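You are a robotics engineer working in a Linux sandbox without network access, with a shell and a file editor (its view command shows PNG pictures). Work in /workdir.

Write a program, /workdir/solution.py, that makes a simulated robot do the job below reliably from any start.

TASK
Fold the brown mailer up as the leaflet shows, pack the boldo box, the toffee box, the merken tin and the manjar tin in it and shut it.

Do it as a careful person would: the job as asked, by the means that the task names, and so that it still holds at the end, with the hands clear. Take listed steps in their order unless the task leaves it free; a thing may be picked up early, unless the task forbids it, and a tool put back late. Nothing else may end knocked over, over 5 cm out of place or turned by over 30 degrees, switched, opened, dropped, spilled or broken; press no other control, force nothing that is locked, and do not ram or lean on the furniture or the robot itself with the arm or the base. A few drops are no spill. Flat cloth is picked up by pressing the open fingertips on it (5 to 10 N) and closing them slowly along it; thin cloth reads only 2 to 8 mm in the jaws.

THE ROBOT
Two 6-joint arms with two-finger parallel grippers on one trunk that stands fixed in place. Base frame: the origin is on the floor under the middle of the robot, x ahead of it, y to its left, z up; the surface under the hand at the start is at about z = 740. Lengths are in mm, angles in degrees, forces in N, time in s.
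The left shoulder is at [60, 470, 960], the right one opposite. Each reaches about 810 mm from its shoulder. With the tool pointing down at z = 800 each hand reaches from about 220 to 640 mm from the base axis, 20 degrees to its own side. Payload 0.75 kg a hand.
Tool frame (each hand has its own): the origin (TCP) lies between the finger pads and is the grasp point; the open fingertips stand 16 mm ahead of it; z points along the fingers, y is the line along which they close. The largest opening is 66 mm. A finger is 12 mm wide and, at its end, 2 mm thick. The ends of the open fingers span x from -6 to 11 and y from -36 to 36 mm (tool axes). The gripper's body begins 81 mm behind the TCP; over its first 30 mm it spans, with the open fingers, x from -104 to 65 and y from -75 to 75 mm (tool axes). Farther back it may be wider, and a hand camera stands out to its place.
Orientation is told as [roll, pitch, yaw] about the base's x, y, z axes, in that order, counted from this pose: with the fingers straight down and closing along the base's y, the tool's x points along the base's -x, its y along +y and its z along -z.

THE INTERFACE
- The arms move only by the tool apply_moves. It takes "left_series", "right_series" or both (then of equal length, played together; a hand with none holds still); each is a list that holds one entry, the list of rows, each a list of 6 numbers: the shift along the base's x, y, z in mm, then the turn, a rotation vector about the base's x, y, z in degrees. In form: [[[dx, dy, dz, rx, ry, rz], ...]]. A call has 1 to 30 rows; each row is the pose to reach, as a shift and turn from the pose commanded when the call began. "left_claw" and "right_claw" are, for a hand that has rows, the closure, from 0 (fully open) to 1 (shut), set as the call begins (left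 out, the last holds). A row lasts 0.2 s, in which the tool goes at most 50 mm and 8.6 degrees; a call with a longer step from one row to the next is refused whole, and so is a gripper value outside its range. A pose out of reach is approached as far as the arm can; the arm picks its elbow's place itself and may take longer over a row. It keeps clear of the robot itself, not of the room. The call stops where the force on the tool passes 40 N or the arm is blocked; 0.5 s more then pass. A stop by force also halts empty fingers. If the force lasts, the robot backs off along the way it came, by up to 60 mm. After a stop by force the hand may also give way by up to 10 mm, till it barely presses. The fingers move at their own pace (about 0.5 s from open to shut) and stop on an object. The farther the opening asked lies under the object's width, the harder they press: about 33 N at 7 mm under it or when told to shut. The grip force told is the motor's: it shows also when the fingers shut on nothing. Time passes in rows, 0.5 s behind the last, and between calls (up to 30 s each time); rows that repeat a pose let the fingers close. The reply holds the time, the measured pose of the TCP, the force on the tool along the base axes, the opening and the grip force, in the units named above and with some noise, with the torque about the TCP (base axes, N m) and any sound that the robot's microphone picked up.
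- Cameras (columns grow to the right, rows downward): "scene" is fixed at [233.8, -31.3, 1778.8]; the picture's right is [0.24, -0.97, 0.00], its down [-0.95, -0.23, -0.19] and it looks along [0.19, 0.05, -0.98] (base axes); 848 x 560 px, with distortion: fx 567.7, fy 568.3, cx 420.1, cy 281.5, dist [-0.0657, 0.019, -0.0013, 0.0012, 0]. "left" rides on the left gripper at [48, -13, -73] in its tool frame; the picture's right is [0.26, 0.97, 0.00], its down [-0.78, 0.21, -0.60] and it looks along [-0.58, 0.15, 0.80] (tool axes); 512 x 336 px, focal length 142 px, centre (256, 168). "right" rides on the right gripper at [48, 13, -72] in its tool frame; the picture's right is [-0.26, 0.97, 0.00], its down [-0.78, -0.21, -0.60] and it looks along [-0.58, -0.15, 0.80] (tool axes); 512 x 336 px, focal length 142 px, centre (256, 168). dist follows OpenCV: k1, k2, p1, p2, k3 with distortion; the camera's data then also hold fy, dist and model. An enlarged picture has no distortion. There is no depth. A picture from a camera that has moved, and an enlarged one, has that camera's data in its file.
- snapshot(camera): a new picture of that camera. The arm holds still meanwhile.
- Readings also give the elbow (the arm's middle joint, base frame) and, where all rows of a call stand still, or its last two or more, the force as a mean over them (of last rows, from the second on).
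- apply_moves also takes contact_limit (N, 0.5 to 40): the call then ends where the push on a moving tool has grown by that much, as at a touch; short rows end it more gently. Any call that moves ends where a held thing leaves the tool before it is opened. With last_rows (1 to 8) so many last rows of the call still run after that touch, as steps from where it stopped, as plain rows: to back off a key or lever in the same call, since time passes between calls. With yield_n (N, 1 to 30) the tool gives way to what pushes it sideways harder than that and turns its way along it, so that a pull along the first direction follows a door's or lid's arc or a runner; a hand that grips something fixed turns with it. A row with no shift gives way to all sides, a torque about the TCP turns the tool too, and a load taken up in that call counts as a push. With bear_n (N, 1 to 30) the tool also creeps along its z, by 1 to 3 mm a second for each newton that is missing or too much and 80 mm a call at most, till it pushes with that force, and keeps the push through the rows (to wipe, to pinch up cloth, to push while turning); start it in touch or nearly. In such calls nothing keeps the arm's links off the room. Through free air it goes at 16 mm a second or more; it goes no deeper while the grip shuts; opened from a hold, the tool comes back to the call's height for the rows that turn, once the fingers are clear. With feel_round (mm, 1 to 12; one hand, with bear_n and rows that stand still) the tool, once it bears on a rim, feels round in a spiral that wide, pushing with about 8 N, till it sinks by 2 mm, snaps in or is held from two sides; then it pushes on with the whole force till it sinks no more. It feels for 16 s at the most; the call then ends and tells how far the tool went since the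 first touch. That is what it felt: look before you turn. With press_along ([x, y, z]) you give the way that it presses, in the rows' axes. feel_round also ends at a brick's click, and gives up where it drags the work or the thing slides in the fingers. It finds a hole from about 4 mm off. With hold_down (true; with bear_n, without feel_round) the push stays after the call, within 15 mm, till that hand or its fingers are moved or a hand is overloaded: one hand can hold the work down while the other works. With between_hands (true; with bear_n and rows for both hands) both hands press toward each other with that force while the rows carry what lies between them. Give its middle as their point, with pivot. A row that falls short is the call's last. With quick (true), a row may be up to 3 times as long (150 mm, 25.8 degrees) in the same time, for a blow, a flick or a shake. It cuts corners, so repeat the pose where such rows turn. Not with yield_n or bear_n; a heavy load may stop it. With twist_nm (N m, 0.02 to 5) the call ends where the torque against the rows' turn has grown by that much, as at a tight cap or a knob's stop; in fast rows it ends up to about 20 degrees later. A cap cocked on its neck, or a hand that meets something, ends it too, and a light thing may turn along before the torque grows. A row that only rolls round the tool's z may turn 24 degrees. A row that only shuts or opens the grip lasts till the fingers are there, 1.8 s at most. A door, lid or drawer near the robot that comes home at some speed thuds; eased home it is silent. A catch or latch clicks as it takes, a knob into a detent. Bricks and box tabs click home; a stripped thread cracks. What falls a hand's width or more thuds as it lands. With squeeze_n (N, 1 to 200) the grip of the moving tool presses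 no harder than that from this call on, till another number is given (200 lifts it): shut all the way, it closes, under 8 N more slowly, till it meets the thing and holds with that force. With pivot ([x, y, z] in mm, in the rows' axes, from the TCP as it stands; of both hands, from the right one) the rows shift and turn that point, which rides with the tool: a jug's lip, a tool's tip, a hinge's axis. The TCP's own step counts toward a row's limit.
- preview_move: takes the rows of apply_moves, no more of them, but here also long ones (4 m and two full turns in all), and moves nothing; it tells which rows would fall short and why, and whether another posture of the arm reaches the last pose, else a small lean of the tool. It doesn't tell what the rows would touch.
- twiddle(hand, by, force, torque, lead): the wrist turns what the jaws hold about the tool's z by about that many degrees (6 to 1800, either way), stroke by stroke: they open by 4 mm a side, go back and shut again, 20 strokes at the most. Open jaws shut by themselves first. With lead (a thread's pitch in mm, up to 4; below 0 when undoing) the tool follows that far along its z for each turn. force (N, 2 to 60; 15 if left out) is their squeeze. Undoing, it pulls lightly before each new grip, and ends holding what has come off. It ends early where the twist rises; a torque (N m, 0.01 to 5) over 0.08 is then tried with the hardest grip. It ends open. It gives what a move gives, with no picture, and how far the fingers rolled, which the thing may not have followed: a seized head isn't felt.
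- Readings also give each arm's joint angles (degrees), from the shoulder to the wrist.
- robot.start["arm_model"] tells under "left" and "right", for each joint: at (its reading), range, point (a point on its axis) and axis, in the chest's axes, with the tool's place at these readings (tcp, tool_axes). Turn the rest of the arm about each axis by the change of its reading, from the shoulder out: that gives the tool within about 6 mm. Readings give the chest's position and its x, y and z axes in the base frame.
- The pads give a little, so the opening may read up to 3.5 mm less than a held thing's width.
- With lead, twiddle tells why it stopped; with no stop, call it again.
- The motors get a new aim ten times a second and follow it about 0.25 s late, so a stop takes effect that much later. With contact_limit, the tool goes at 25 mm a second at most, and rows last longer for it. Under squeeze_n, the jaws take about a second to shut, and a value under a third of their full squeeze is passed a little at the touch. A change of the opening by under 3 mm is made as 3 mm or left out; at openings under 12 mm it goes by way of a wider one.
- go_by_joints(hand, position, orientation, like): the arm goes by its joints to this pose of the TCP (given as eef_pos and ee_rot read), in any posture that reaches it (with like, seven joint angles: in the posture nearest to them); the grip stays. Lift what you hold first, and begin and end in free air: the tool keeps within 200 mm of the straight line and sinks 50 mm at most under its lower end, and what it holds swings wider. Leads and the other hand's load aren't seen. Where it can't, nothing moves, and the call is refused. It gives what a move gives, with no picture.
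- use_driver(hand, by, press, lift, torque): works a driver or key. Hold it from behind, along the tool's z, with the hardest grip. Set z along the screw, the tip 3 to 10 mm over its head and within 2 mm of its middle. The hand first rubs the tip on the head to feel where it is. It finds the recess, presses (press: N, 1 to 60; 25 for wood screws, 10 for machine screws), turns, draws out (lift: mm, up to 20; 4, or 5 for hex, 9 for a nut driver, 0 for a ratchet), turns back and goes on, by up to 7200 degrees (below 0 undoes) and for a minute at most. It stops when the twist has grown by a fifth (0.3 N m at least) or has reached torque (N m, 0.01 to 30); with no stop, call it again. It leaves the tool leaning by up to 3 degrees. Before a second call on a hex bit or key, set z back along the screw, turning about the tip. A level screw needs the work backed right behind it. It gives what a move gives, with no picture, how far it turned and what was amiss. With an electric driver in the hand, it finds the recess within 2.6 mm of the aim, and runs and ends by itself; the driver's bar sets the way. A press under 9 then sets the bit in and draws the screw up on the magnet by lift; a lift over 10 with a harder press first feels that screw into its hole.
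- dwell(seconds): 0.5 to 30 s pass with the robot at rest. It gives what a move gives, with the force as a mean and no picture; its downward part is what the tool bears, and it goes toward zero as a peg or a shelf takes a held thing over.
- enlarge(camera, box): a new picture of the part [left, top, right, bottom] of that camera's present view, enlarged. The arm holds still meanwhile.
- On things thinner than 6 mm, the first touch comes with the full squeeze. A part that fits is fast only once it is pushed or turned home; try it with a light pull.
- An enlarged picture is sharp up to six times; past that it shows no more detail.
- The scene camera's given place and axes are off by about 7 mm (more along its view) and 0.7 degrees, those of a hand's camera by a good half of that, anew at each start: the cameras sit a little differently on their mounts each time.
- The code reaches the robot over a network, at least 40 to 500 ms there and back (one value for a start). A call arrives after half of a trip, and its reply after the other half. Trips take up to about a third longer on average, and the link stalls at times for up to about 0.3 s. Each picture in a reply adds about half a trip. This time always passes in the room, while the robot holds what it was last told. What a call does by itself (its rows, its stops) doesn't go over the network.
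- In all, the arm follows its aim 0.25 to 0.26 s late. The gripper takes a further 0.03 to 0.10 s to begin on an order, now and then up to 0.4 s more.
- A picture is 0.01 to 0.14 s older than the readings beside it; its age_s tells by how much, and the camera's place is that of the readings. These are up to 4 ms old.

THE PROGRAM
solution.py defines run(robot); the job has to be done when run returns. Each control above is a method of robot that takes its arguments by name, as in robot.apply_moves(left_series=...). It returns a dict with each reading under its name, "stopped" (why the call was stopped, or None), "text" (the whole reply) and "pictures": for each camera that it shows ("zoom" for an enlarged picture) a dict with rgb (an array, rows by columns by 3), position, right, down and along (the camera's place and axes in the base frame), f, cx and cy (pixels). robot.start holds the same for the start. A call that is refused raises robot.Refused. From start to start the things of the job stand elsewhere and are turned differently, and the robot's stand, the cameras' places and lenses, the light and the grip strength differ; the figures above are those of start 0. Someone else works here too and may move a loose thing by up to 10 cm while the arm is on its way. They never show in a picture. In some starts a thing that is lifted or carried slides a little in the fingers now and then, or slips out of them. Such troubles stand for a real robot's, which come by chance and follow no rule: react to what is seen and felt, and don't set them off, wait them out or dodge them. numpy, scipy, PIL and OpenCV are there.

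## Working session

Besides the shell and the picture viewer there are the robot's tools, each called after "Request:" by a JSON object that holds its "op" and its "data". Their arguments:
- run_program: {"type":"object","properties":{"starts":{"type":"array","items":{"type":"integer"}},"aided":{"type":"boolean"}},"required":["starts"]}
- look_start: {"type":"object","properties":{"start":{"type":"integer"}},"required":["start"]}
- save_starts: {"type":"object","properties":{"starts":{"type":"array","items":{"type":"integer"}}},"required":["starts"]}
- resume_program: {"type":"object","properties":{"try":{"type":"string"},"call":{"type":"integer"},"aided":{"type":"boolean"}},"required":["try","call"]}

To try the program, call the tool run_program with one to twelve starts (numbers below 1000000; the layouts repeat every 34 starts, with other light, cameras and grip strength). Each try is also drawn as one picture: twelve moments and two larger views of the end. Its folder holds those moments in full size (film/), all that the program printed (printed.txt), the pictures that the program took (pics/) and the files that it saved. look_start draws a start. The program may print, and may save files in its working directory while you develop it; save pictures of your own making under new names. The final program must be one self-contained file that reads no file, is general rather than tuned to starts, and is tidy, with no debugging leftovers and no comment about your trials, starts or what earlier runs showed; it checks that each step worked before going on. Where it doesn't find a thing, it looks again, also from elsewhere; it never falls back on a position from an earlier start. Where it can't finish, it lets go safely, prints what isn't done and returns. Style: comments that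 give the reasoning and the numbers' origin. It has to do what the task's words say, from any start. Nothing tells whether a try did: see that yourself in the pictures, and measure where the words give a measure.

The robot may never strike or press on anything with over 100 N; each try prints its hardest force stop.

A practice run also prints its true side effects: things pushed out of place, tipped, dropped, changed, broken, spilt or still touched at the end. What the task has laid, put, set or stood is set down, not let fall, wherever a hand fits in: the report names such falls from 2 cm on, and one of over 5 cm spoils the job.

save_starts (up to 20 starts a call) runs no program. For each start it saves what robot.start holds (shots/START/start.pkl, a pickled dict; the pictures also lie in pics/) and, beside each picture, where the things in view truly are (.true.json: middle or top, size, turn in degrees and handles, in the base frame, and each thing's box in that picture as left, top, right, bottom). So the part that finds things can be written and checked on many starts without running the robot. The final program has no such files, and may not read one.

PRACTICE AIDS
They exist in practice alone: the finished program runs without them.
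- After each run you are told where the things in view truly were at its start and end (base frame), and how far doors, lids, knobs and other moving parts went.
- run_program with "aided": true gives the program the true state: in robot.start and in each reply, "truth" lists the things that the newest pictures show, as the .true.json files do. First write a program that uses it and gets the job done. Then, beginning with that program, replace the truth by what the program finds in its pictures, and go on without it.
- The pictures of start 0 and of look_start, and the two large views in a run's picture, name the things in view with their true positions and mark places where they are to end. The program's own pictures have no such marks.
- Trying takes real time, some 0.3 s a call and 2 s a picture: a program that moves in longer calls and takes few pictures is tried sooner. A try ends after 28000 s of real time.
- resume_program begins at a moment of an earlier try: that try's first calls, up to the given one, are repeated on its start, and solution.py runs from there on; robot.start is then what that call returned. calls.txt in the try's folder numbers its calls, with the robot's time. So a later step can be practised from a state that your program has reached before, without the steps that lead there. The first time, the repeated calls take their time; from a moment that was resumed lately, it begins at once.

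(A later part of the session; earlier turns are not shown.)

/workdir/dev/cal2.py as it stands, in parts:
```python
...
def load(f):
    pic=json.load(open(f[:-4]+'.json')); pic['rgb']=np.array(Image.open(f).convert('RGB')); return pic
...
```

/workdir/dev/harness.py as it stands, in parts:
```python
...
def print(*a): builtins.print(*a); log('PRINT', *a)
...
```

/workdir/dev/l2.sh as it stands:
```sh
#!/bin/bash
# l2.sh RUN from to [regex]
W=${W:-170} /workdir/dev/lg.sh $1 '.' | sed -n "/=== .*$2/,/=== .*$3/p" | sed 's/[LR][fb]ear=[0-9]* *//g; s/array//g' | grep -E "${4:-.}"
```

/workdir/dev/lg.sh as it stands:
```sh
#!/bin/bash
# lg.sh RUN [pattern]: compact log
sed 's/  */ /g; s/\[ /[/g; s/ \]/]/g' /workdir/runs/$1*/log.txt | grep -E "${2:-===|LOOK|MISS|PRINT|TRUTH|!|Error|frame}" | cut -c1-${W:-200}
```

```bash
cd /workdir; f() { sed 's/L\(out\|top\|in\)=[0-9]* *//g; s/R\(out\|top\|in\)=[0-9]* *//g; s/ (the readings are from.*//'; }; W=250 dev/l2.sh 095_start17 'the right wing' 'NOPE' | f | cut -c1-170 | head -44
```

```text
=== the right wing: call 798, t 0, real 1331
[801] hold_tuck:1541 l [56.1 114.3 193.3] e [-2.9 0.7 -2.] F [-14 9 -2] w36 
[802] hold_tuck:1542 l [59.3 37.2 185.3] e [0.7 2.2 1.4] F [-12 11 -2] w36 
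[803] hold_tuck:1543 l [61.8 34.3 183.8] e [3.3 -0.7 -0.] F [-16 14 -2] w36 
[804] hold_tuck:1543 l [57.4 33.3 182.7] e [-1.1 -1.8 -1.2] F [22 -19 1] w36 
[805] hold_tuck:1543 l [57.3 35.1 183.4] e [-1.3 0. -0.4] F [23 -20 2] w36 
[806] hold_tuck:1544 l [59.6 35.8 184.6] e [1. 0.8 0.8] F [-14 12 0] w2 
[807] hold_tuck:1545 l [61. 36.3 183.6] e [2.4 1.3 -0.3] F [13 -10 16] w2 
[810] sweep:1358 r [87.2 -163.9 144.3] e [-1.9 1.4 0.7] F [1 0 4] w0 
[811] sweep:1359 r [73.3 -131.3 120.3] e [0.1 -2.8 -2.2] F [1 0 4] w0 
[812] sweep:1360 r [36. -59.4 122.9] e [-0.3 1.3 -0.5] F [-10 -8 4] w0 
[814] sweep:1362 r [26.9 -199. 171.5] e [0. -0.6 0.9] F [10 2 -8] w0 
[815] release:1198 l [61.1 34.2 189.] e [2.5 -0.7 5.2] F [-5 5 -7] w2 
[816] release:1199 l [61.9 32.2 192.3] e [0.9 -2.1 3.3] F [-18 16 -6] w36 
[817] release:1200 l [65.5 167.5 212.8] e [2.9 -0.3 1.3] F [17 -10 1] w36 
[824] LOOK true tilt 0 [417.6 -4.4] 1.7 f=89 b=90 Lwing=92 Rwing=92
[824] LOOK seen [416.6 -4.] 1.7 f=94 b=91 lid=-2 Lwing=92 Rwing=95 (share 0.91, 1.2 s)
 MISS [-1. 0.4] 0.0 f+5 Lfear+15 Lbear+12 Rfear+6 Rbear+24 Rout+9 Rtop-23
=== the tuck: call 824, t 0, real 1395
[827] shift:1236 r [-54.1 -67.7 71.7] e [-2. -2.2 0.8] F [1 0 5] w24 
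[828] shift:1237 r [-48.8 -51.4 48.6] e [5.5 8.8 17.3] F [-9 -8 20] w25 
[829] shift:1238 r [-42.8 -51.9 48.8] e [11.6 8.5 17.4] F [-10 -9 33] w6 
[830] shift:1239 r [-44.5 -53.4 47.4] e [21.2 1.4 16.1] F [9 7 22] w6 
 ![831] stopped in row 1 (right hand): the force on the tool passed its limit at 40 N
[831] shift:1240 r [-45.1 -53.3 47.3] e [0. 0. 0.] F [4 6 3] w5 
PRINT moving the mailer: the move was stopped: stopped in row 1 (right hand): the force on the tool passed its limit at 40 N
[832] let_go:1044 r [-44.8 -53.4 47.4] e [0.2 -0.1 0.1] F [5 7 2] w5 
[833] let_go:1045 r [-42.9 -52.6 47.8] e [2.1 0.7 0.5] F [4 4 2] w22 
[834] let_go:1046 r [-44.3 -62.9 133.2] e [-1.3 -3.4 -4.] F [1 1 -7] w22 
[839] LOOK true tilt 0 [417.6 -6.5] 4.6 f=89 b=89 lid=15 Lwing=92 Rwing=92
[839] LOOK seen [416.8 -7.6] 5.5 f=92 b=93 lid=-3 tuck=-3 Lwing=94 Rwing=95 (share 0.67, 0.9 s)
 MISS [-0.8 -1.1] 0.9 b+5 lid-19 Lfear+18 Lbear+12 Lin-4 Rfear+6 Rbear+25 Rout+6 Rtop-18
[842] LOOK true tilt 0 [417.6 -6.5] 4.6 f=89 b=89 lid=15 Lwing=92 Rwing=92
[842] LOOK seen [416.4 -7.1] 4.9 f=91 b=94 lid=-3 tuck=-5 Lwing=96 Rwing=93 (share 0.71, 0.7 s)
 MISS [-1.2 -0.6] 0.3 b+6 lid-18 tuck-4 Lfear+20 Lbear+10 Lin-4 Lwing+4 Rfear+6 Rbear+22 Rout+5 Rtop-14
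[845] shift:1236 r [-56.2 -67.9 70.2] e [-0.5 -2.4 -0.9] F [1 0 5] w24 
[846] shift:1237 r [-47.8 -52.7 48.3] e [7.7 7.9 16.9] F [-8 -9 17] w26 
[847] shift:1238 r [-40.4 -54. 48.7] e [15.1 7.4 17.3] F [8 7 29] w3 
[848] shift:1239 r [-48.4 -52. 48.2] e [21.7 -3. 16.8] F [12 6 16] w3 
 ![849] stopped in row 1 (right hand): the force on the tool passed its limit at 40 N
[849] shift:1240 r [-44.6 -48.2 50.6] e [0. 0. 0.] F [9 10 2] w3 
PRINT moving the mailer: the move was stopped: stopped in row 1 (right hand): the force on the tool passed its limit at 40 N
[850] let_go:1044 r [-44.2 -48.3 51.] e [0.4 -0.1 0.4] F [8 8 2] w3 
[851] let_go:1045 r [-43.4 -47.1 51.4] e [1.2 1.2 0.8] F [0 -1 0] w19 
```

```bash
cd /workdir; f() { sed 's/L\(out\|top\|in\)=[0-9]* *//g; s/R\(out\|top\|in\)=[0-9]* *//g; s/ (the readings are from.*//; s/| tilt 0//'; }; W=300 dev/l2.sh 095_start26 'shutting' 'NOPE' | f | cut -c1-230 | head -44;  W=300 dev/l2.sh 095_start34 'shutting' 'NOPE' | f | cut -c1-230 | head -44
```

```text
=== shutting the lid: call 930, t 0, real 1671
[933] shut:1601 r [4.6 7.2 175.6] e [-1.5 -0.9 -2.3] F [-14 -14 -3] w52 
[934] shut:1602 r [6.4 9.6 179.] e [0.2 1.7 1.1] F [-15 -16 -3] w52 
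[935] shut:1602 r [6.2 4.8 175.5] e [0.3 -3.2 -2.4] F [19 20 1] w52 
[936] shut:1602 r [9.2 6.6 180.2] e [3.2 -1.3 2.3] F [-15 -14 -2] w52 
[937] follow:1593 r [-27.5 8.5 127.8] e [0.7 0.6 3.5] F [13 14 0] w52 
[938] follow:1593 r [-30. 8.6 122.1] e [-1.3 0.9 0.3] F [9 11 1] w52 
[939] follow:1593 r [-29.2 8.5 124.1] e [-1.7 1.2 0.8] F [-6 -6 -2] w52 
[941] shut:1606 l [80. 10.9 47.2] e [-0.9 -1.2 -0.8] F [-17 11 5] w0 
[942] shut:1607 l [81.9 12.4 46.9] e [1. 0.5 -1.1] F [14 -9 -7] w0 
[943] shut:1607 l [80.9 11.9 48.2] e [-0. -0.1 0.2] F [20 -13 -8] w0 
[945] shut:1608 l [68.7 13.1 46.3] e [-0.3 1.1 -1.7] F [22 -12 -8] w0  [418.7 -5.7] 2.9 f=90 b=91 lid=44 tuck=69 Lwing=92 Rwing=90
[946] follow:1593 r [-21.8 9.7 112.9] e [-0.2 2.5 3.3] F [-15 -12 5] w52 l [65.4 12.7 46.1] e [-3.6 0.5 -1.9] F [10 -4 -1] w0 
[947] follow:1593 r [-21.8 9.5 112.5] e [0.2 3.5 4.5] F [12 16 1] w52 l [65.3 12.7 46.] e [-3.7 0.5 -2.] F [10 -5 -1] w0 
[948] follow:1593 r [-13.5 7. 98.2] e [-2.6 0.9 3.3] F [-15 -12 8] w53 l [66.3 13. 45.6] e [-2.6 0.9 -2.4] F [6 -3 -2] w0 
[949] follow:1593 r [-11.6 7.8 96.8] e [-2.2 1. 2.4] F [-17 -13 7] w53 l [66.9 13. 45.6] e [-2.1 0.9 -2.4] F [7 -2 -1] w0 
[950] follow:1593 r [-13.9 7.2 87.3] e [-0.5 0.5 1.2] F [8 13 1] w53 l [67.1 13.4 45.8] e [-1.9 1.3 -2.2] F [-1 4 0] w0 
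[951] follow:1593 r [-16. 7.3 81.1] e [-0.3 0.6 1.3] F [8 14 -1] w53 l [67. 13.3 44.8] e [-2. 1.2 -3.2] F [15 -8 -1] w0 
[952] follow:1593 r [-20.1 5.8 72.4] e [2.2 -0.8 0.9] F [7 12 -4] w52 l [65.7 13.7 44.6] e [-3.3 1.6 -3.4] F [-6 6 4] w0 
[953] follow:1593 r [-21. 5.5 72.3] e [4.1 -2.5 -0.8] F [5 10 -5] w52 l [65.3 14. 44.6] e [-3.7 1.8 -3.4] F [1 2 2] w0 
[954] follow:1593 r [-21.6 4.9 72.7] e [5.8 -4.8 -2.] F [0 2 -7] w52 l [65.2 14. 44.6] e [-3.8 1.8 -3.4] F [1 2 3] w0 
[955] follow:1593 r [-23.2 6.4 75.2] e [10.6 -5.2 3.3] F [-12 -13 4] w52 l [64.3 14.4 43.2] e [-4.7 2.1 -4.8] F [10 -2 0] w0 
[956] follow:1593 r [-24.2 6. 72.7] e [13.5 -6.6 4.1] F [-4 -4 6] w53 l [64.3 14.4 43.1] e [-4.7 2.1 -4.9] F [9 -2 2] w0 
[957] follow:1593 r [-24.5 6.1 71.7] e [16.4 -7.8 4.7] F [0 -1 9] w53 l [64.2 14.4 43.] e [-4.8 2.1 -5.] F [8 -1 2] w0 
[959] shut:1614 r [-31.4 6.3 74.2] e [2.9 -1.5 0.3] F [-7 -10 4] w66 l [68. 12.4 47.7] e [-1. 0.3 -0.3] F [0 -1 -8] w0  [413.9 -5.3] 6.3 f=90 b=91 lid=74 tuck=101 Lwing=92 Rwing=90
[961] shut:1615 l [91.8 133. 148.7] e [2.8 1.1 0.7] F [18 -8 -5] w0  [413.9 -5.4] 6.3 f=90 b=91 lid=74 tuck=101 Lwing=92 Rwing=90
[964] shut:1617 r [-31.8 6.2 79.2] e [12. -1.2 12.1] F [-3 -4 22] w66  [413.6 -5.4] 6.5 f=89 b=91 lid=76 tuck=101 Lwing=92 Rwing=90
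[967] shut:1619 r [-47.2 -108.4 176.8] e [-3.7 3.5 -0.3] F [12 10 -2] w66  [412.9 -4.6] 6.5 f=89 b=91 lid=75 tuck=101 Lwing=92 Rwing=90
[973] LOOK true tilt 0 [412.8 -4.8] 6.6 f=89 b=91 lid=75 tuck=101 Lwing=92 Rwing=90
[973] LOOK seen [411.6 -3.8] 6.5 f=91 b=92 lid=86 tuck=89 Lwing=93 Rwing=93 (share 0.88, 1.9 s)
 MISS [-1.3 1.] -0.1 lid+11 tuck-11 Lfear-8 Lbear+7 Ltop-6 Rfear+11 Rbear+11
=== end: call 973, t 0, real 1752
PRINT The mailer is folded, packed and shut.
=== shutting the lid: call 835, t 0, real 1443
[838] shut:1601 r [8. 6.1 178.5] e [-1.5 -1.9 -0.8] F [-12 -14 -3] w52 
[839] shut:1602 r [12.1 9.7 179.7] e [2.4 1.8 0.3] F [-3 -4 1] w52 
[840] shut:1602 r [7.4 7.6 179.] e [-2.2 -0.4 -0.3] F [11 12 -1] w52 
[841] shut:1602 r [10.3 7.8 178.3] e [0.7 -0.2 -1.1] F [17 18 0] w52 
[842] follow:1593 r [-22.3 6.5 129.3] e [4.3 -1.4 4.2] F [6 7 3] w52 
[843] follow:1593 r [-23.8 6.5 127.1] e [5.8 -2.3 4.9] F [7 9 3] w52 
[844] follow:1593 r [-26.6 6.8 123.] e [5. -3.1 2.2] F [6 7 3] w52 
[846] shut:1606 l [78.2 11.2 47.2] e [-2.7 -0.9 -0.8] F [-16 10 5] w0 
[847] shut:1607 l [82.2 12. 47.6] e [1.3 0. -0.4] F [-17 11 5] w0 
[848] shut:1607 l [81.2 11.9 46.8] e [0.3 -0. -1.2] F [21 -13 -8] w0 
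[849] shut:1607 l [81.4 12.3 47.1] e [0.4 0.3 -0.9] F [20 -13 -8] w0 
[851] shut:1608 l [68.3 12.5 49.2] e [-0.6 0.5 1.2] F [20 -14 -9] w0  [405.9 -5.] 2.0 f=90 b=91 lid=45 tuck=70 Lwing=92 Rwing=90
[852] follow:1593 r [-22.7 9. 111.] e [3.2 -1. 3.4] F [-14 -12 5] w52 l [65.4 13.2 46.8] e [-3.5 1. -1.2] F [3 -1 -1] w0 
[853] follow:1593 r [-13.7 9.1 95.7] e [1.3 -1. 1.4] F [-16 -14 6] w52 l [65.9 13. 46.9] e [-3. 0.9 -1.1] F [-1 3 0] w0 
[854] follow:1593 r [-13.5 9.2 95.7] e [-1.2 -0.2 -0.7] F [-16 -13 5] w52 l [66.1 12.9 47.] e [-2.8 0.8 -1.] F [-6 6 0] w0 
[855] follow:1593 r [-12.8 8.8 96.7] e [-2.9 0.2 -1.8] F [-16 -12 3] w52 l [66.2 12.9 47.2] e [-2.7 0.8 -0.8] F [-5 6 0] w0 
[856] follow:1593 r [-11.5 7.2 93.] e [0.7 -0.8 1.4] F [7 14 0] w52 l [67.4 13.2 47.9] e [-1.5 1.1 -0.1] F [-8 6 2] w0 
[857] follow:1593 r [-12. 6.9 91.1] e [2.1 -1.6 1.4] F [8 14 0] w52 l [67.3 13.2 48.1] e [-1.7 1.1 0.1] F [-8 7 2] w0 
[858] follow:1593 r [-12.6 6.6 90.] e [3.1 -2.6 0.8] F [8 14 -2] w52 l [67.3 13.2 48.2] e [-1.7 1.2 0.2] F [-7 6 2] w0 
[859] follow:1593 r [-15.1 6.3 82.9] e [3. -2.9 -0.] F [8 14 -1] w52 l [67.3 13.1 47.9] e [-1.7 1. -0.1] F [2 2 2] w0 
[860] follow:1593 r [-15.4 6.1 83.1] e [3.8 -4.2 -0.7] F [-3 0 -6] w52 l [67.2 13.2 47.9] e [-1.8 1.1 -0.1] F [-4 6 2] w0 
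[861] follow:1593 r [-17.2 5.1 76.8] e [8.7 -5.1 1.3] F [7 14 -3] w52 l [67.1 13.3 47.5] e [-1.9 1.2 -0.5] F [10 -4 1] w0 
[862] follow:1593 r [-17.6 5. 76.6] e [12.7 -7.1 1.7] F [7 12 0] w52 l [67.1 13.5 47.2] e [-1.9 1.4 -0.8] F [10 -3 1] w0 
[863] follow:1593 r [-18.1 4.8 76.3] e [16.2 -9.3 1.8] F [9 12 0] w52 l [67. 13.5 47.1] e [-2. 1.4 -0.9] F [9 -3 1] w0 
[864] follow:1593 r [-20.5 5.3 76.4] e [19.6 -9.4 6.] F [-8 -11 5] w53 l [65.6 13.5 45.7] e [-3.3 1.4 -2.3] F [12 -3 0] w0 
[865] follow:1593 r [-22. 5. 74.1] e [18.3 -8.8 5.5] F [-4 -3 7] w53 l [65.3 13.3 45.5] e [-3.6 1.2 -2.5] F [10 -4 0] w0 
[866] follow:1593 r [-22.6 5. 73.2] e [17.6 -8.8 4.9] F [-5 -4 7] w53 l [64.7 13. 45.3] e [-4.2 0.9 -2.7] F [10 -3 2] w0 
[868] shut:1614 r [-27.4 3.5 75.9] e [6. -4.3 1.3] F [-6 -10 5] w66 l [69.4 13.1 50.] e [0.5 1.1 2.] F [5 -3 -9] w0  [402.9 -5.8] 4.0 f=89 b=91 lid=70 tuck=103 Lwing=92 Rwing=90
[870] shut:1615 l [91. 134.6 149.9] e [2. 2.7 1.9] F [17 -7 -5] w0  [402.9 -5.7] 3.9 f=89 b=91 lid=70 tuck=103 Lwing=92 Rwing=90
[873] shut:1617 r [-30.9 4.6 78.4] e [12.2 -3. 10.5] F [2 -1 21] w66  [400.2 -4.7] 4.0 f=89 b=91 lid=74 tuck=101 Lwing=92 Rwing=90
[876] shut:1619 r [-44.4 -111. 179.1] e [-1.5 1. 1.1] F [12 11 -2] w66  [397.6 -4.7] 4.0 f=89 b=91 lid=74 tuck=101 Lwing=97 Rwing=90
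[882] LOOK true tilt 0 [397.5 -4.8] 4.0 f=89 b=91 lid=74 tuck=101 Lwing=97 Rwing=90
[882] LOOK seen [396.7 -4.1] 4.0 f=90 b=91 lid=76 tuck=102 Lwing=92 Rwing=94 (share 0.96, 1.5 s)
 MISS [-0.8 0.7] -0.0 Lfear+16 Lbear+16 Lwing-5 Rfear-4 Rbear+18 Rout+8 Rtop-17 Rwing+3
[885] shut:1601 r [-21.4 9. 81.9] e [15.5 2.1 26.8] F [-9 -16 21] w51 
 ![886] stopped in row 1 (right hand): the force on the tool passed its limit at 40 N
[886] shut:1602 r [-20.8 9.5 82.7] e [0. 0. 0.] F [-1 -1 2] w52 
PRINT folding the lid: the move was stopped: stopped in row 1 (right hand): the force on the tool passed its limit at 40 N
[887] let_go:1044 r [-20.7 9.5 82.9] e [0.1 0.1 0.2] F [0 -2 2] w52 
[888] let_go:1045 r [-21.9 9.1 82.5] e [-1.1 -0.5 -0.2] F [-3 -4 0] w66 
[889] let_go:1046 r [-24.4 -8.1 165.2] e [-0.9 -0.9 -3.8] F [2 4 -6] w66 
[894] LOOK true tilt 0 [425.6 68.4] 2.3 f=89 b=91 lid=75 tuck=100 Lwing=97 Rwing=90
[894] LOOK seen [424.7 68.8] 2.3 f=91 b=91 lid=77 tuck=100 Lwing=92 Rwing=93 (share 0.96, 1.6 s)
```

```bash
cd /workdir; cat src/p3_vision.py
```

```text
# ---------------------------------------------------------------- pictures

def redness(rgb):
    """Card is about 0.15 on this scale; the table and the robot are near or under 0."""
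    return (rgb[..., 0] - rgb[..., 2]) / (rgb.sum(-1) + 20)


def nudged(pose, x):
    """A camera pose shifted by x[:3] and turned by x[3:] about a point 80 mm ahead of it."""
    place, axes = pose
    pivot, turn = place + 80 * axes[:, 2], rot(x[3:])
    return pivot + turn @ (place - pivot) + x[:3], turn @ axes


class View:
    """A picture, and where its camera was."""

    def __init__(self, picture, pose=None):
        self.rgb = cv2.GaussianBlur(np.float32(picture['rgb']), (0, 0), 0.6)
        self.pose = pose or given_pose(picture)
        self.focal = vec(picture['f'], picture.get('fy', picture['f']))
        self.centre = vec(picture['cx'], picture['cy']) - 0.5
        self.dist = picture.get('dist')

    def pixels(self, points, pose=None):
        place, axes = pose or self.pose
        d = (points - place) @ axes
        p = d[..., :2] / np.maximum(d[..., 2:], 1)
        if self.dist is not None:
            k1, k2, p1, p2, _ = self.dist
            r2 = (p * p).sum(-1, keepdims=True)
            p = p * (1 + k1 * r2 + k2 * r2 * r2 + 2 * p @ vec(p2, p1)[:, None]) + r2 * vec(p2, p1)
        return self.centre + self.focal * p

    def inside(self, pixels, margin=2):
        return ((pixels > margin) & (pixels < vec(*self.rgb.shape[1::-1]) - 1 - margin)).all(-1)

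    def sample(self, image, pixels):
        """The image's values at the pixels (rows by columns by 2); 0 outside it."""
        return cv2.remap(image, np.float32(np.clip(pixels, -9, 9999)), None, cv2.INTER_LINEAR)

    def from_above(self, height, step):
        """The level plane at that height over the table, as a picture of x from 100 to 800 mm
        and y from -620 to 620 mm, with its points."""
        x, y = np.meshgrid(np.arange(100, 800, step), np.arange(-620, 620, step), indexing='ij')
        points = np.stack([x, y, np.full(x.shape, TABLE + height)], -1)
        return self.sample(self.rgb, self.pixels(points)), points

    def learn_card(self, mailer):
        """Take the card's colour from where it is expected, and mask the robot, which is dark and grey."""
        points, inward, _ = mailer.outline(self.pose[0]).transpose(1, 0, 2)
        colours = self.sample(self.rgb, self.pixels(points + 12 * (inward - points))[None])[0]
        colours = colours[colours.sum(1) > 150]
        if len(colours) < 20:
            raise Failed('the mailer is out of view')
        self.card = np.median(colours[redness(colours) >= np.median(redness(colours))], 0)
        dark = (self.rgb.sum(2) < 0.5 * self.card.sum()) & (redness(self.rgb) < 0.45 * redness(self.card))
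        dark = cv2.morphologyEx(np.uint8(dark), cv2.MORPH_OPEN, np.ones((7, 7)))      # slits are thinner
        self.free = np.float32(1 - cv2.dilate(dark, np.ones((7, 7))))
        self.cardness = np.float32(np.clip(redness(self.rgb) / redness(self.card), 0, 1) - 0.5) * self.free
        self.coarse = cv2.resize(self.cardness, None, fx=0.25, fy=0.25, interpolation=cv2.INTER_AREA)

    def covered(self, mailer):
        """How much card, less how much of other things, the mailer's silhouette covers (mm2)."""
        mask = np.zeros(self.coarse.shape, np.uint8)
        for corners in np.split(self.pixels(mailer.corners()), CORNER_SPLITS):
            cv2.fillPoly(mask, [np.int32(2 * corners.clip(-5000, 5000) - 3)], 1, shift=3)
        return 2 * self.coarse[mask > 0].sum() * (4 * np.linalg.norm(vec(380, 0, TABLE) - self.pose[0]) / self.focal[0]) ** 2

    def edged(self, mailer):
        """For each rim point that should show, how clearly an edge lies there (0 to 1)."""
        edges = mailer.outline(self.pose[0])[mailer.shows(self.pose[0])]
        clear = self.across(edges, 1.5)[3]
        return clear.max(1)[~np.isnan(clear).any(1) & self.inside(self.pixels(edges[:, 0]), 6)]

    def across(self, edges, reach, pose=None):
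        """Look across edges (as Mailer.outline gives them), reach mm either way. Returns their pixels
        and outward normals, the offsets tried, and how clearly card ends at each (0 to 1; nan if unseen)."""
        pixels, inward, along = self.pixels(edges, pose).transpose(1, 0, 2)
        along = (along - pixels) / (np.linalg.norm(along - pixels, axis=1, keepdims=True) + 1e-9)
        normals = along[:, ::-1] * (1, -1)
        normals *= np.sign((normals * (pixels - inward)).sum(1, keepdims=True))
        reach = max(2.5, reach * self.focal[0] / np.median(np.linalg.norm(edges[:, 0] - self.pose[0], axis=1)))
        spacing = max(0.5, reach / 10)
        offsets = spacing * np.arange(-round(reach / spacing) - 3, round(reach / spacing) + 4)
        line = pixels[:, None] + offsets[:, None] * normals[:, None]
        colours = sum(self.sample(self.rgb, line + k * spacing * along[:, None]) for k in (-2, 0, 2)) / 3
        near, far = colours[:, 1:-5] + colours[:, 2:-4], colours[:, 4:-2] + colours[:, 5:-1]
        change = (near - far) / (near + far).sum(2, keepdims=True).clip(400)
        contrast = np.hypot(2 * change.sum(2), 8 * (change[..., 0] - change[..., 2]))
        is_card = np.clip(2.5 * redness(colours[:, :-6]) / max(0.05, redness(self.card)) - 0.6, 0, 1)
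        seen = self.sample(self.free, line[:, 3:-3]) > 0.9
        return pixels, normals, offsets[3:-3], np.where(seen, is_card * contrast / (contrast + 0.25), np.nan)

    def match(self, thing, reach, pose):
        """The thing's rim points whose edge is found, the pixels where, and the edges' normals."""
        edges = thing.outline(pose[0])
        chosen = np.flatnonzero(thing.shows(pose[0]) & self.inside(self.pixels(edges[:, 0], pose)))
        if not len(chosen):
            return chosen, np.zeros((0, 2)), np.zeros((0, 2))
        pixels, normals, offsets, clear = self.across(edges[chosen], reach, pose)
        clear, rows = np.nan_to_num(clear), np.arange(len(chosen))
        best = np.argmax(clear * (1 - 0.4 * (offsets / offsets[-1]) ** 2), 1).clip(1, len(offsets) - 2)
        before, peak, after = (clear[rows, best + k] for k in (-1, 0, 1))
        offset = offsets[best] + (offsets[1] - offsets[0]) * (after - before) / (2 * (2 * peak - before - after) + 1e-6)
        found = (peak > 0.2) & (peak >= np.maximum(before, after)) & (np.minimum(before, after) > 0)
        return chosen[found], (pixels + offset[:, None] * normals)[found], normals[found]


def fit(views, model, x, prior, spread, reaches):
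    """Fit x so that the edges of model(x), a thing and the views' camera poses, lie on those in the
    views, looking less far from round to round. Returns x, its spread and the count of edges met."""
    for reach in reaches:
        thing, poses = model(x)
        matches = [view.match(thing, reach, pose) for view, pose in zip(views, poses)]

        def misses(x):
            thing, poses = model(x)
            return np.concatenate([((view.pixels(thing.outline(pose[0])[chosen, 0], pose) - pixels) * normals).sum(1)
                                   for view, pose, (chosen, pixels, normals) in zip(views, poses, matches)])

        x, left = refine(misses, x, prior, spread, (max(0.7, 0.3 * reach),) * 2)
    return x, left, int((np.abs(misses(x)) < 1).sum())


def place_camera(view, blank, doubt):
    """The view's camera pose from the flat blank's outline and the
    count of edges met. A coarse search over turns of up to doubt degrees comes first."""
    view.learn_card(blank)
    points, inward, _ = blank.outline(view.pose[0])[blank.shows(view.pose[0])].transpose(1, 0, 2)
    band = np.array([points + k * (inward - points) for k in (12, 5, -5, -12)])
    x = np.zeros(6)
    for size in (doubt, doubt / 3):
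        tries = [x + np.r_[0, 0, 0, view.pose[1] @ vec(a, b, c) * size / 4]
                 for a in range(-4, 5) for b in range(-4, 5) for c in (-3, 0, 3)]
        x = max(tries, key=lambda x: vec(1, 1, -1, -1) @ view.sample(view.cardness, view.pixels(band, nudged(view.pose, x))).sum(1))
    x, _, count = fit([view], lambda x: (blank, [nudged(view.pose, x)]), x, np.zeros(6),
                         doubt * vec(1.5, 1.5, 1.5, 0.6, 0.6, 0.6), (12, 8, 5, 3, 2))
    return nudged(view.pose, x), count


def find_blank(view):
    """The flat blank in a view of the table, or None: its shape is tried at all places and turns
    on the parts of the table's plane that are redder than the table, then its outline is fitted."""
    rgb, points = view.from_above(CARD, 4)
    middle = np.s_[25:115, 50:-50]
    lit = rgb.sum(2) > 0.5 * np.percentile(rgb[middle].sum(2), 70)       # the dark robot may hide card or table
    table, card = np.percentile(redness(rgb[middle][lit[middle]]), (20, 88))      # the blank covers 30% of the middle
    red = np.clip((redness(rgb) - table) / max(card - table, 0.1) - 0.6, -0.3, 0.3)
    shape = np.float32(PANEL_MAP[2::4, 2::4] >= 0)
    shape = shape - cv2.dilate(shape, np.ones((9, 9))) / 2       # card inside, none in a border round it
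    image = cv2.copyMakeBorder(np.float32(red * lit), 75, 75, 75, 75, cv2.BORDER_CONSTANT, value=0)
    best = (-np.inf,)
    for yaw in range(-180, 180, 3):
        turned = cv2.warpAffine(shape, cv2.getRotationMatrix2D((74.5, 74.5), yaw, 1), shape.shape)
        _, score, _, (column, row) = cv2.minMaxLoc(cv2.matchTemplate(image, turned, cv2.TM_CCORR)[:-1, :-1])
        best = max(best, (score, row, column, yaw))
    if best[0] <= 0:
        return None
    (place, axes), start = view.pose, np.r_[points[best[1], best[2], :2], best[3], 0]

    def model(x):       # the camera's distance is the least sure of its data
        return Mailer((*x[:2], TABLE), x[2]), [(place + x[3] * axes[:, 2], axes)]

    view.learn_card(model(start)[0])
    x, _, count = fit([view], model, start, start, vec(20, 20, 5, 20), (12, 12, 8, 5, 3))
    blank, (view.pose,) = model(x)
    return blank if count > 60 else None


def read_mailer(views, before, expected):
    """The mailer in the views, and the share of its rim that is found there. The search begins both
    from how it was before and from the folds that are expected now. Silhouettes place it roughly,
    edges decide between folds that cover the same, and a fit of all the edges finishes."""
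    def covered(m):
        return sum(view.covered(m) for view in views)

    def clearest(tries):
        areas = np.array([covered(m) for m in tries])
        close = [(area / 60 + sum((view.edged(m) - 0.3).sum() for view in views), k)
                 for k, (m, area) in enumerate(zip(tries, areas)) if area > areas.max() - 900]
        return tries[max(close)[1]]

    def slid(m, steps):
        for step in steps:
            best = max((m.moved(*shift) for shift in np.r_[np.zeros((1, 3)), np.eye(3), -np.eye(3)] * step * (1, 1, 0.4)), key=covered)
            m = best
        return m

    def searched(m):
        m = slid(m, (24, 24, 12, 12, 12, 6, 6, 6, 3, 3, 3))
        for name in expected:
            if 'inner' not in name:     # the strip over the inner wall is too narrow to tell its two creases apart
                m = max((m.but({name: angle}) for angle in (m.folds[name], *range(0, 150, 5))), key=lambda k: covered(k) - 3 * abs(k.folds[name] - m.folds[name]))
        return slid(m, (6, 3, 3, 1.5, 1.5, 1.5))

    for view in views:
        view.learn_card(before)
    m = clearest([searched(m) for m in [before.but(expected)] + [before] * bool(expected)])
    for name in expected:
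        if 'inner' not in name:
            m = clearest([m.but({name: angle}) for angle in (m.folds[name], *range(0, 150, 4))])

    def model(x):
        return Mailer((*x[:2], TABLE), x[2], dict(zip(m.folds, x[3:]))), [nudged(view.pose, d) for view, d in zip(views, x[3 + len(m.folds):].reshape(-1, 6))]

    # The calibrated cameras are good to about 0.7 mm and 0.1 degrees.
    x = np.r_[m.origin[:2], m.yaw, list(m.folds.values()), np.zeros(6 * len(views))]
    spread = np.r_[5, 5, 2, [1 if 'inner' in name else 5 if name in expected else 3 for name in m.folds], ([0.7] * 3 + [0.1] * 3) * len(views)]
    m, poses = model(fit(views, model, x, x, spread, (6, 4, 2.5, 2))[0])
    for view, pose in zip(views, poses):
        view.pose = pose
    return m, np.mean(np.concatenate([view.edged(m) for view in views]) > 0.25)


def colours(view, card):
    """For each good, the pixels that have its colour, and under 'tins' those of either tin. The card's
    colour in the same camera takes the cast out; 1.23, 1.02, 0.75 is the card against the grey table."""
    rgb = view.rgb / card * (1.23, 1.02, 0.75)
    r, g, b = (rgb / (rgb.sum(2, keepdims=True) + 0.12)).transpose(2, 0, 1)
    warm, green = r - b, g - (r + b) / 2
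    # Overexposure turns the yellow paler and greener.
    red, yellow = (warm > 0.12) & (green < -0.045), (warm > np.maximum(0.12, 0.24 - 1.3 * green)) & (green > 0.02)
    return {'toffee box': warm < -0.11, 'boldo box': (green > 0.055) & (warm < 0.12), 'manjar tin': yellow,
            'merken tin': red, 'tins': red | yellow | (warm > 0.25)}


def areas_inside(view, mailer, card):
    """How much of each good's colour (mm2) shows over the box's floor, at the height of the goods' tops."""
    u, v = np.meshgrid(np.arange(-FRONT, FRONT), np.arange(-WING, WING))
    pixels = view.pixels(mailer.at(0, 0, 30) + np.stack([u, v, 0 * u], -1) @ rot(Z, mailer.yaw).T)
    return {name: view.sample(np.float32(mask), pixels).sum() for name, mask in colours(view, card).items()}


def coloured_patches(view, name, card):
    """The pixels of each patch that has the good's colour."""
    masks = colours(view, card)
    own, red = masks[name], masks['merken tin']
    mask = masks['tins'] if 'tin' in name else own      # the red tin has a golden rim
    mask = cv2.morphologyEx(np.uint8(mask), cv2.MORPH_OPEN, np.ones((2, 2)))
    for bridge in (5, 10):      # a white label, up to 15 mm wide, parts the colour
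        gap = 2 * int(view.focal[0] / (view.pose[0][2] - TABLE - 30) * bridge) + 1
        count, labels, sizes, _ = cv2.connectedComponentsWithStats(cv2.dilate(mask, np.ones((gap, gap))))
        for label in np.argsort(-sizes[1:, 4])[:12] + 1:
            patch = (labels == label) & (mask > 0)
            if patch.sum() > 40 and own[patch].mean() > 0.3 and (name != 'manjar tin' or red[patch].mean() < 0.15):
                yield cv2.convexHull(cv2.findNonZero(np.uint8(patch)))[:, 0] - 0.5


def outline_misses(view, good, patch):
    """By how many pixels the good's picture reaches farther than the patch, in 24 directions. A standing
    tin's side is often too dark to show its colour, so a miss within the side counts for less."""
    angles = np.radians(np.arange(0, 360, 15))
    directions = np.array([np.cos(angles), np.sin(angles)])
    reach = view.pixels(good.points()) @ directions - (patch @ directions).max(0)
    whole = reach.max(0)
    return 0.6 * np.clip(0, reach[1::2].max(0), whole) + 0.4 * whole if good.round else whole


def find_good(view, name, card, floor=0.0):
    """The good whose outline best fits a patch of its colour, lying that high over the table, and its
    mean miss in mm (5 at most)."""
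    best = (None, 5.0)
    place, axes = view.pose
    for patch in coloured_patches(view, name, card):
        ray = axes @ np.r_[((patch.min(0) + patch.max(0)) / 2 - view.centre) / view.focal, 1]
        depth = (TABLE + floor + 15 - place[2]) / min(ray[2], -1e-3)
        spot, noise = (place + depth * ray)[:2], view.focal[0] / depth
        if not (150 < spot[0] < 800 and abs(spot[1]) < 600):
            continue
        for order in ((0, 1, 2), (0, 2, 1)):
            def good(x):
                return Good(name, (*x[:2], TABLE + floor + GOODS[name][order[2]] / 2), x[2], order)

            def misses(x):
                return outline_misses(view, good(x), patch) / noise

            x = min((np.r_[spot, yaw] for yaw in range(0, 180, 15)), key=lambda x: np.abs(misses(x)).sum())
            x = refine(misses, x, x, vec(30, 30, 20), (10, 5, 2, 1.5))[0]
            miss = np.abs(misses(x)).clip(0, 8).mean() + 0.8 * (order[2] != 2)       # tumbling is the rarer case
            best = min(best, (good(x), miss), key=lambda found: found[1])
    return best
```

```bash
cd /workdir; cat > dev/inb.py <<'E'
import pickle,glob,sys,numpy as np
for run in sys.argv[1:]:
  for d in sorted(glob.glob(f'/workdir/runs/{run}*')):
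    try: M=pickle.load(open(d+'/marks.pkl','rb'))
    except Exception: continue
    for key in ('the left wing','shutting the lid'):
        if key not in M: continue
        T=pickle.loads(M[key][1])[1]; f=T['floor']; a=np.radians(f['yaw']+90); R=np.array([[np.cos(a),np.sin(a)],[-np.sin(a),np.cos(a)]]); out=[]
        for n in ('toffee box','boldo box','manjar tin','merken tin'):
            t=T[n]; u,v=R@(np.array(t['centre'][:2])-f['centre'][:2]); out.append(f"{n[:3]} {u:5.1f} {v:5.1f}"+(f" {(t['yaw']-f['yaw']-90+90)%180-90:3.0f}" if 'box' in n else '')+('*' if M[key][0]-t['call']>8 else ' ')+(f"tilt{t['tilt']}" if t['tilt']>2 else ''))
        print(d.split('/')[-1].ljust(12),key[:9].ljust(9),' | '.join(out),'| wings',T['left wing']['now'],T['right wing']['now'])
E
python3 dev/inb.py 094 095
```

```text
094_start11  the left  tof   0.1  63.0  -1  | bol  -0.7  18.0   3  | man  26.2 -45.5  | mer -25.8 -44.6  | wings 0.0 0.0
094_start11  shutting  tof   0.2  63.0  -1  | bol  -1.4  18.1   3  | man  25.4 -45.9  | mer -25.6 -45.1  | wings 92.0 91.4
094_start18  the left  tof  -0.9  62.0  -5  | bol  -4.7  17.1   1  | man  27.2 -44.5  | mer -27.8 -46.5  | wings 0.0 0.0
094_start18  shutting  tof  -0.8  62.1  -5  | bol  -4.4  17.2   1  | man  26.4 -45.9  | mer -28.6 -46.0  | wings 92.1 87.7
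094_start21  the left  tof   2.1  64.0  -5  | bol  -2.7  19.0   1  | man  29.2 -43.5  | mer -26.8 -46.5  | wings 0.0 0.0
094_start21  shutting  tof   0.0  64.0  -5  | bol  -4.0  19.0   1  | man  28.0 -45.0  | mer -29.0 -47.0  | wings 90.1 93.2
094_start24  the left  tof   0.0  59.0  -1  | bol   3.3  17.9  -1  | man  29.2 -43.5  | mer -27.8 -47.5  | wings 0.0 0.0
094_start24  shutting  tof   0.0  60.0  -2  | bol   3.0  19.0  -1  | man  29.0 -43.0  | mer -28.0 -47.0  | wings 89.3 91.7
094_start27  the left  tof   3.0  60.0  -3  | bol   3.3  17.9  -1  | man  24.2 -45.4  | mer -22.8 -46.6  | wings 0.1 0.1
094_start27  shutting  tof   2.0  59.0  -3  | bol   2.3  17.0  -1  | man  23.2 -46.4  | mer -23.8 -46.6  | wings 92.0 91.5
094_start28  the left  tof  -1.0  62.0  -2  | bol  -3.0  18.0   2  | man  29.0 -43.0  | mer -25.0 -48.0  | wings 0.0 0.0
094_start28  shutting  tof  -1.0  63.0  -2  | bol  -3.0  18.0   2  | man  29.0 -43.0  | mer -25.0 -48.0  | wings 91.3 91.0
094_start29  the left  tof   2.0  63.0  -3  | bol   0.0  17.0   1  | man  27.0 -43.0  | mer -25.0 -47.0  | wings 0.0 0.0
094_start29  shutting  tof   2.1  63.0  -4  | bol  -0.7  17.0   1  | man  26.2 -43.5  | mer -25.8 -47.6  | wings 91.5 88.4
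094_start6   the left  tof  -4.8  61.3  -1  | bol   2.0  19.9  -1  | man  27.7 -44.5  | mer -24.4 -44.8  | wings 0.1 0.0
094_start6   shutting  tof  -5.8  62.2  -1  | bol   0.7  20.0  -1  | man  27.5 -43.0  | mer -24.6 -44.2  | wings 91.1 91.8
094_start7   the left  tof  -0.9  61.1  -2  | bol   4.7  19.8  -2  | man  24.5 -43.9  | mer -21.6 -46.3  | wings 0.3 -0.2
094_start7   shutting  tof   0.1  61.0  -2  | bol   4.3  19.9  -2  | man  22.2 -44.4  | mer -22.8 -46.6  | wings 91.4 90.4
095_start1   the left  tof   0.0  60.0   4  | bol   6.3  18.9   2  | man  25.2 -43.4  | mer -22.8 -46.6  | wings 0.1 0.0
095_start1   shutting  tof   0.1  61.0   4  | bol   7.3  18.9   2  | man  26.2 -43.5  | mer -22.8 -46.6  | wings 90.7 88.9
095_start12  the left  tof   0.0  62.0  -2  | bol  -1.0  21.0  -2  | man  30.0 -44.0  | mer -24.0 -46.0  | wings 0.3 0.2
095_start12  shutting  tof  -0.8  62.1  -2  | bol  -2.3  20.1  -2  | man  28.4 -45.0  | mer -25.7 -47.1  | wings 92.4 89.4
095_start17  the left  tof   0.0  62.0  -4  | bol   1.0  20.0  -2  | man  26.0 -43.0  | mer -26.0 -45.0  | wings -0.4 0.0
095_start19  the left  tof   0.0  59.0  -5  | bol   2.3  16.0  -2  | man  27.2 -43.5  | mer -25.8 -45.6  | wings 0.1 0.0
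095_start19  shutting  tof   1.0  59.0  -5  | bol   3.3  15.9  -2  | man  28.2 -43.5  | mer -24.8 -46.6  | wings 95.3 94.4
095_start2   the left  tof   0.0  61.0  -2  | bol   1.0  18.0   1  | man  30.0 -44.0  | mer -28.0 -45.0  | wings 0.0 0.1
095_start2   shutting  tof  -0.1  62.0  -2  | bol   0.7  19.0   1  | man  28.8 -44.5  | mer -29.2 -45.5  | wings 91.9 91.6
095_start26  the left  tof  -3.9  61.1   1  | bol  -0.7  18.0   3  | man  26.3 -42.5  | mer -26.8 -46.5  | wings 0.0 0.0
095_start26  shutting  tof  -3.8  61.3   1  | bol  -2.0  19.1   2  | man  20.8 -42.1  | mer -33.3 -43.3  | wings 92.0 90.5
095_start3   the left  tof  -1.0  57.0   0  | bol   1.3  16.0   0  | man  24.2 -43.4  | mer -23.8 -46.6  | wings 0.1 0.0
095_start3   shutting  tof  -1.0  58.0  -1  | bol   0.3  16.0  -1  | man  23.2 -44.4  | mer -24.8 -46.6  | wings 88.2 91.3
095_start30  the left  tof   1.0  61.0  -3  | bol   6.0  18.0   0  | man  30.0 -44.0  | mer -22.0 -47.0  | wings 0.0 0.1
095_start30  shutting  tof   2.1  62.0  -4  | bol   6.3  17.9   0  | man  30.2 -43.5  | mer -21.8 -46.6  | wings 91.8 90.0
095_start31  the left  tof   0.1  63.0  -3  | bol  -1.7  19.0   2  | man  29.2 -43.5  | mer -28.8 -44.5  | wings 0.0 0.0
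095_start31  shutting  tof   0.1  63.0  -3  | bol  -1.7  19.0   1  | man  29.2 -44.5  | mer -28.8 -44.5  | wings 91.6 90.1
095_start32  the left  tof   1.1  62.0  -3  | bol  -1.7  20.0  -1  | man  29.2 -43.5  | mer -24.8 -45.6  | wings -0.4 0.0
095_start32  shutting  tof   1.1  62.0  -3  | bol  -2.7  20.0  -1  | man  28.2 -43.5  | mer -25.8 -46.6  | wings 90.8 91.4
095_start34  the left  tof   3.2  66.0  -5  | bol  -0.7  19.0   0  | man  28.2 -43.5  | mer -25.8 -46.6  | wings 0.0 0.0
095_start34  shutting  tof   3.3  65.9  -5  | bol  -1.3  19.1   0  | man  28.5 -44.0  | mer -25.6 -46.1  | wings 92.1 90.2
095_start8   the left  tof  -0.9  63.0   0  | bol   2.4  21.0  -1  | man  27.2 -43.5  | mer -23.9 -48.6  | wings 0.1 0.0
```

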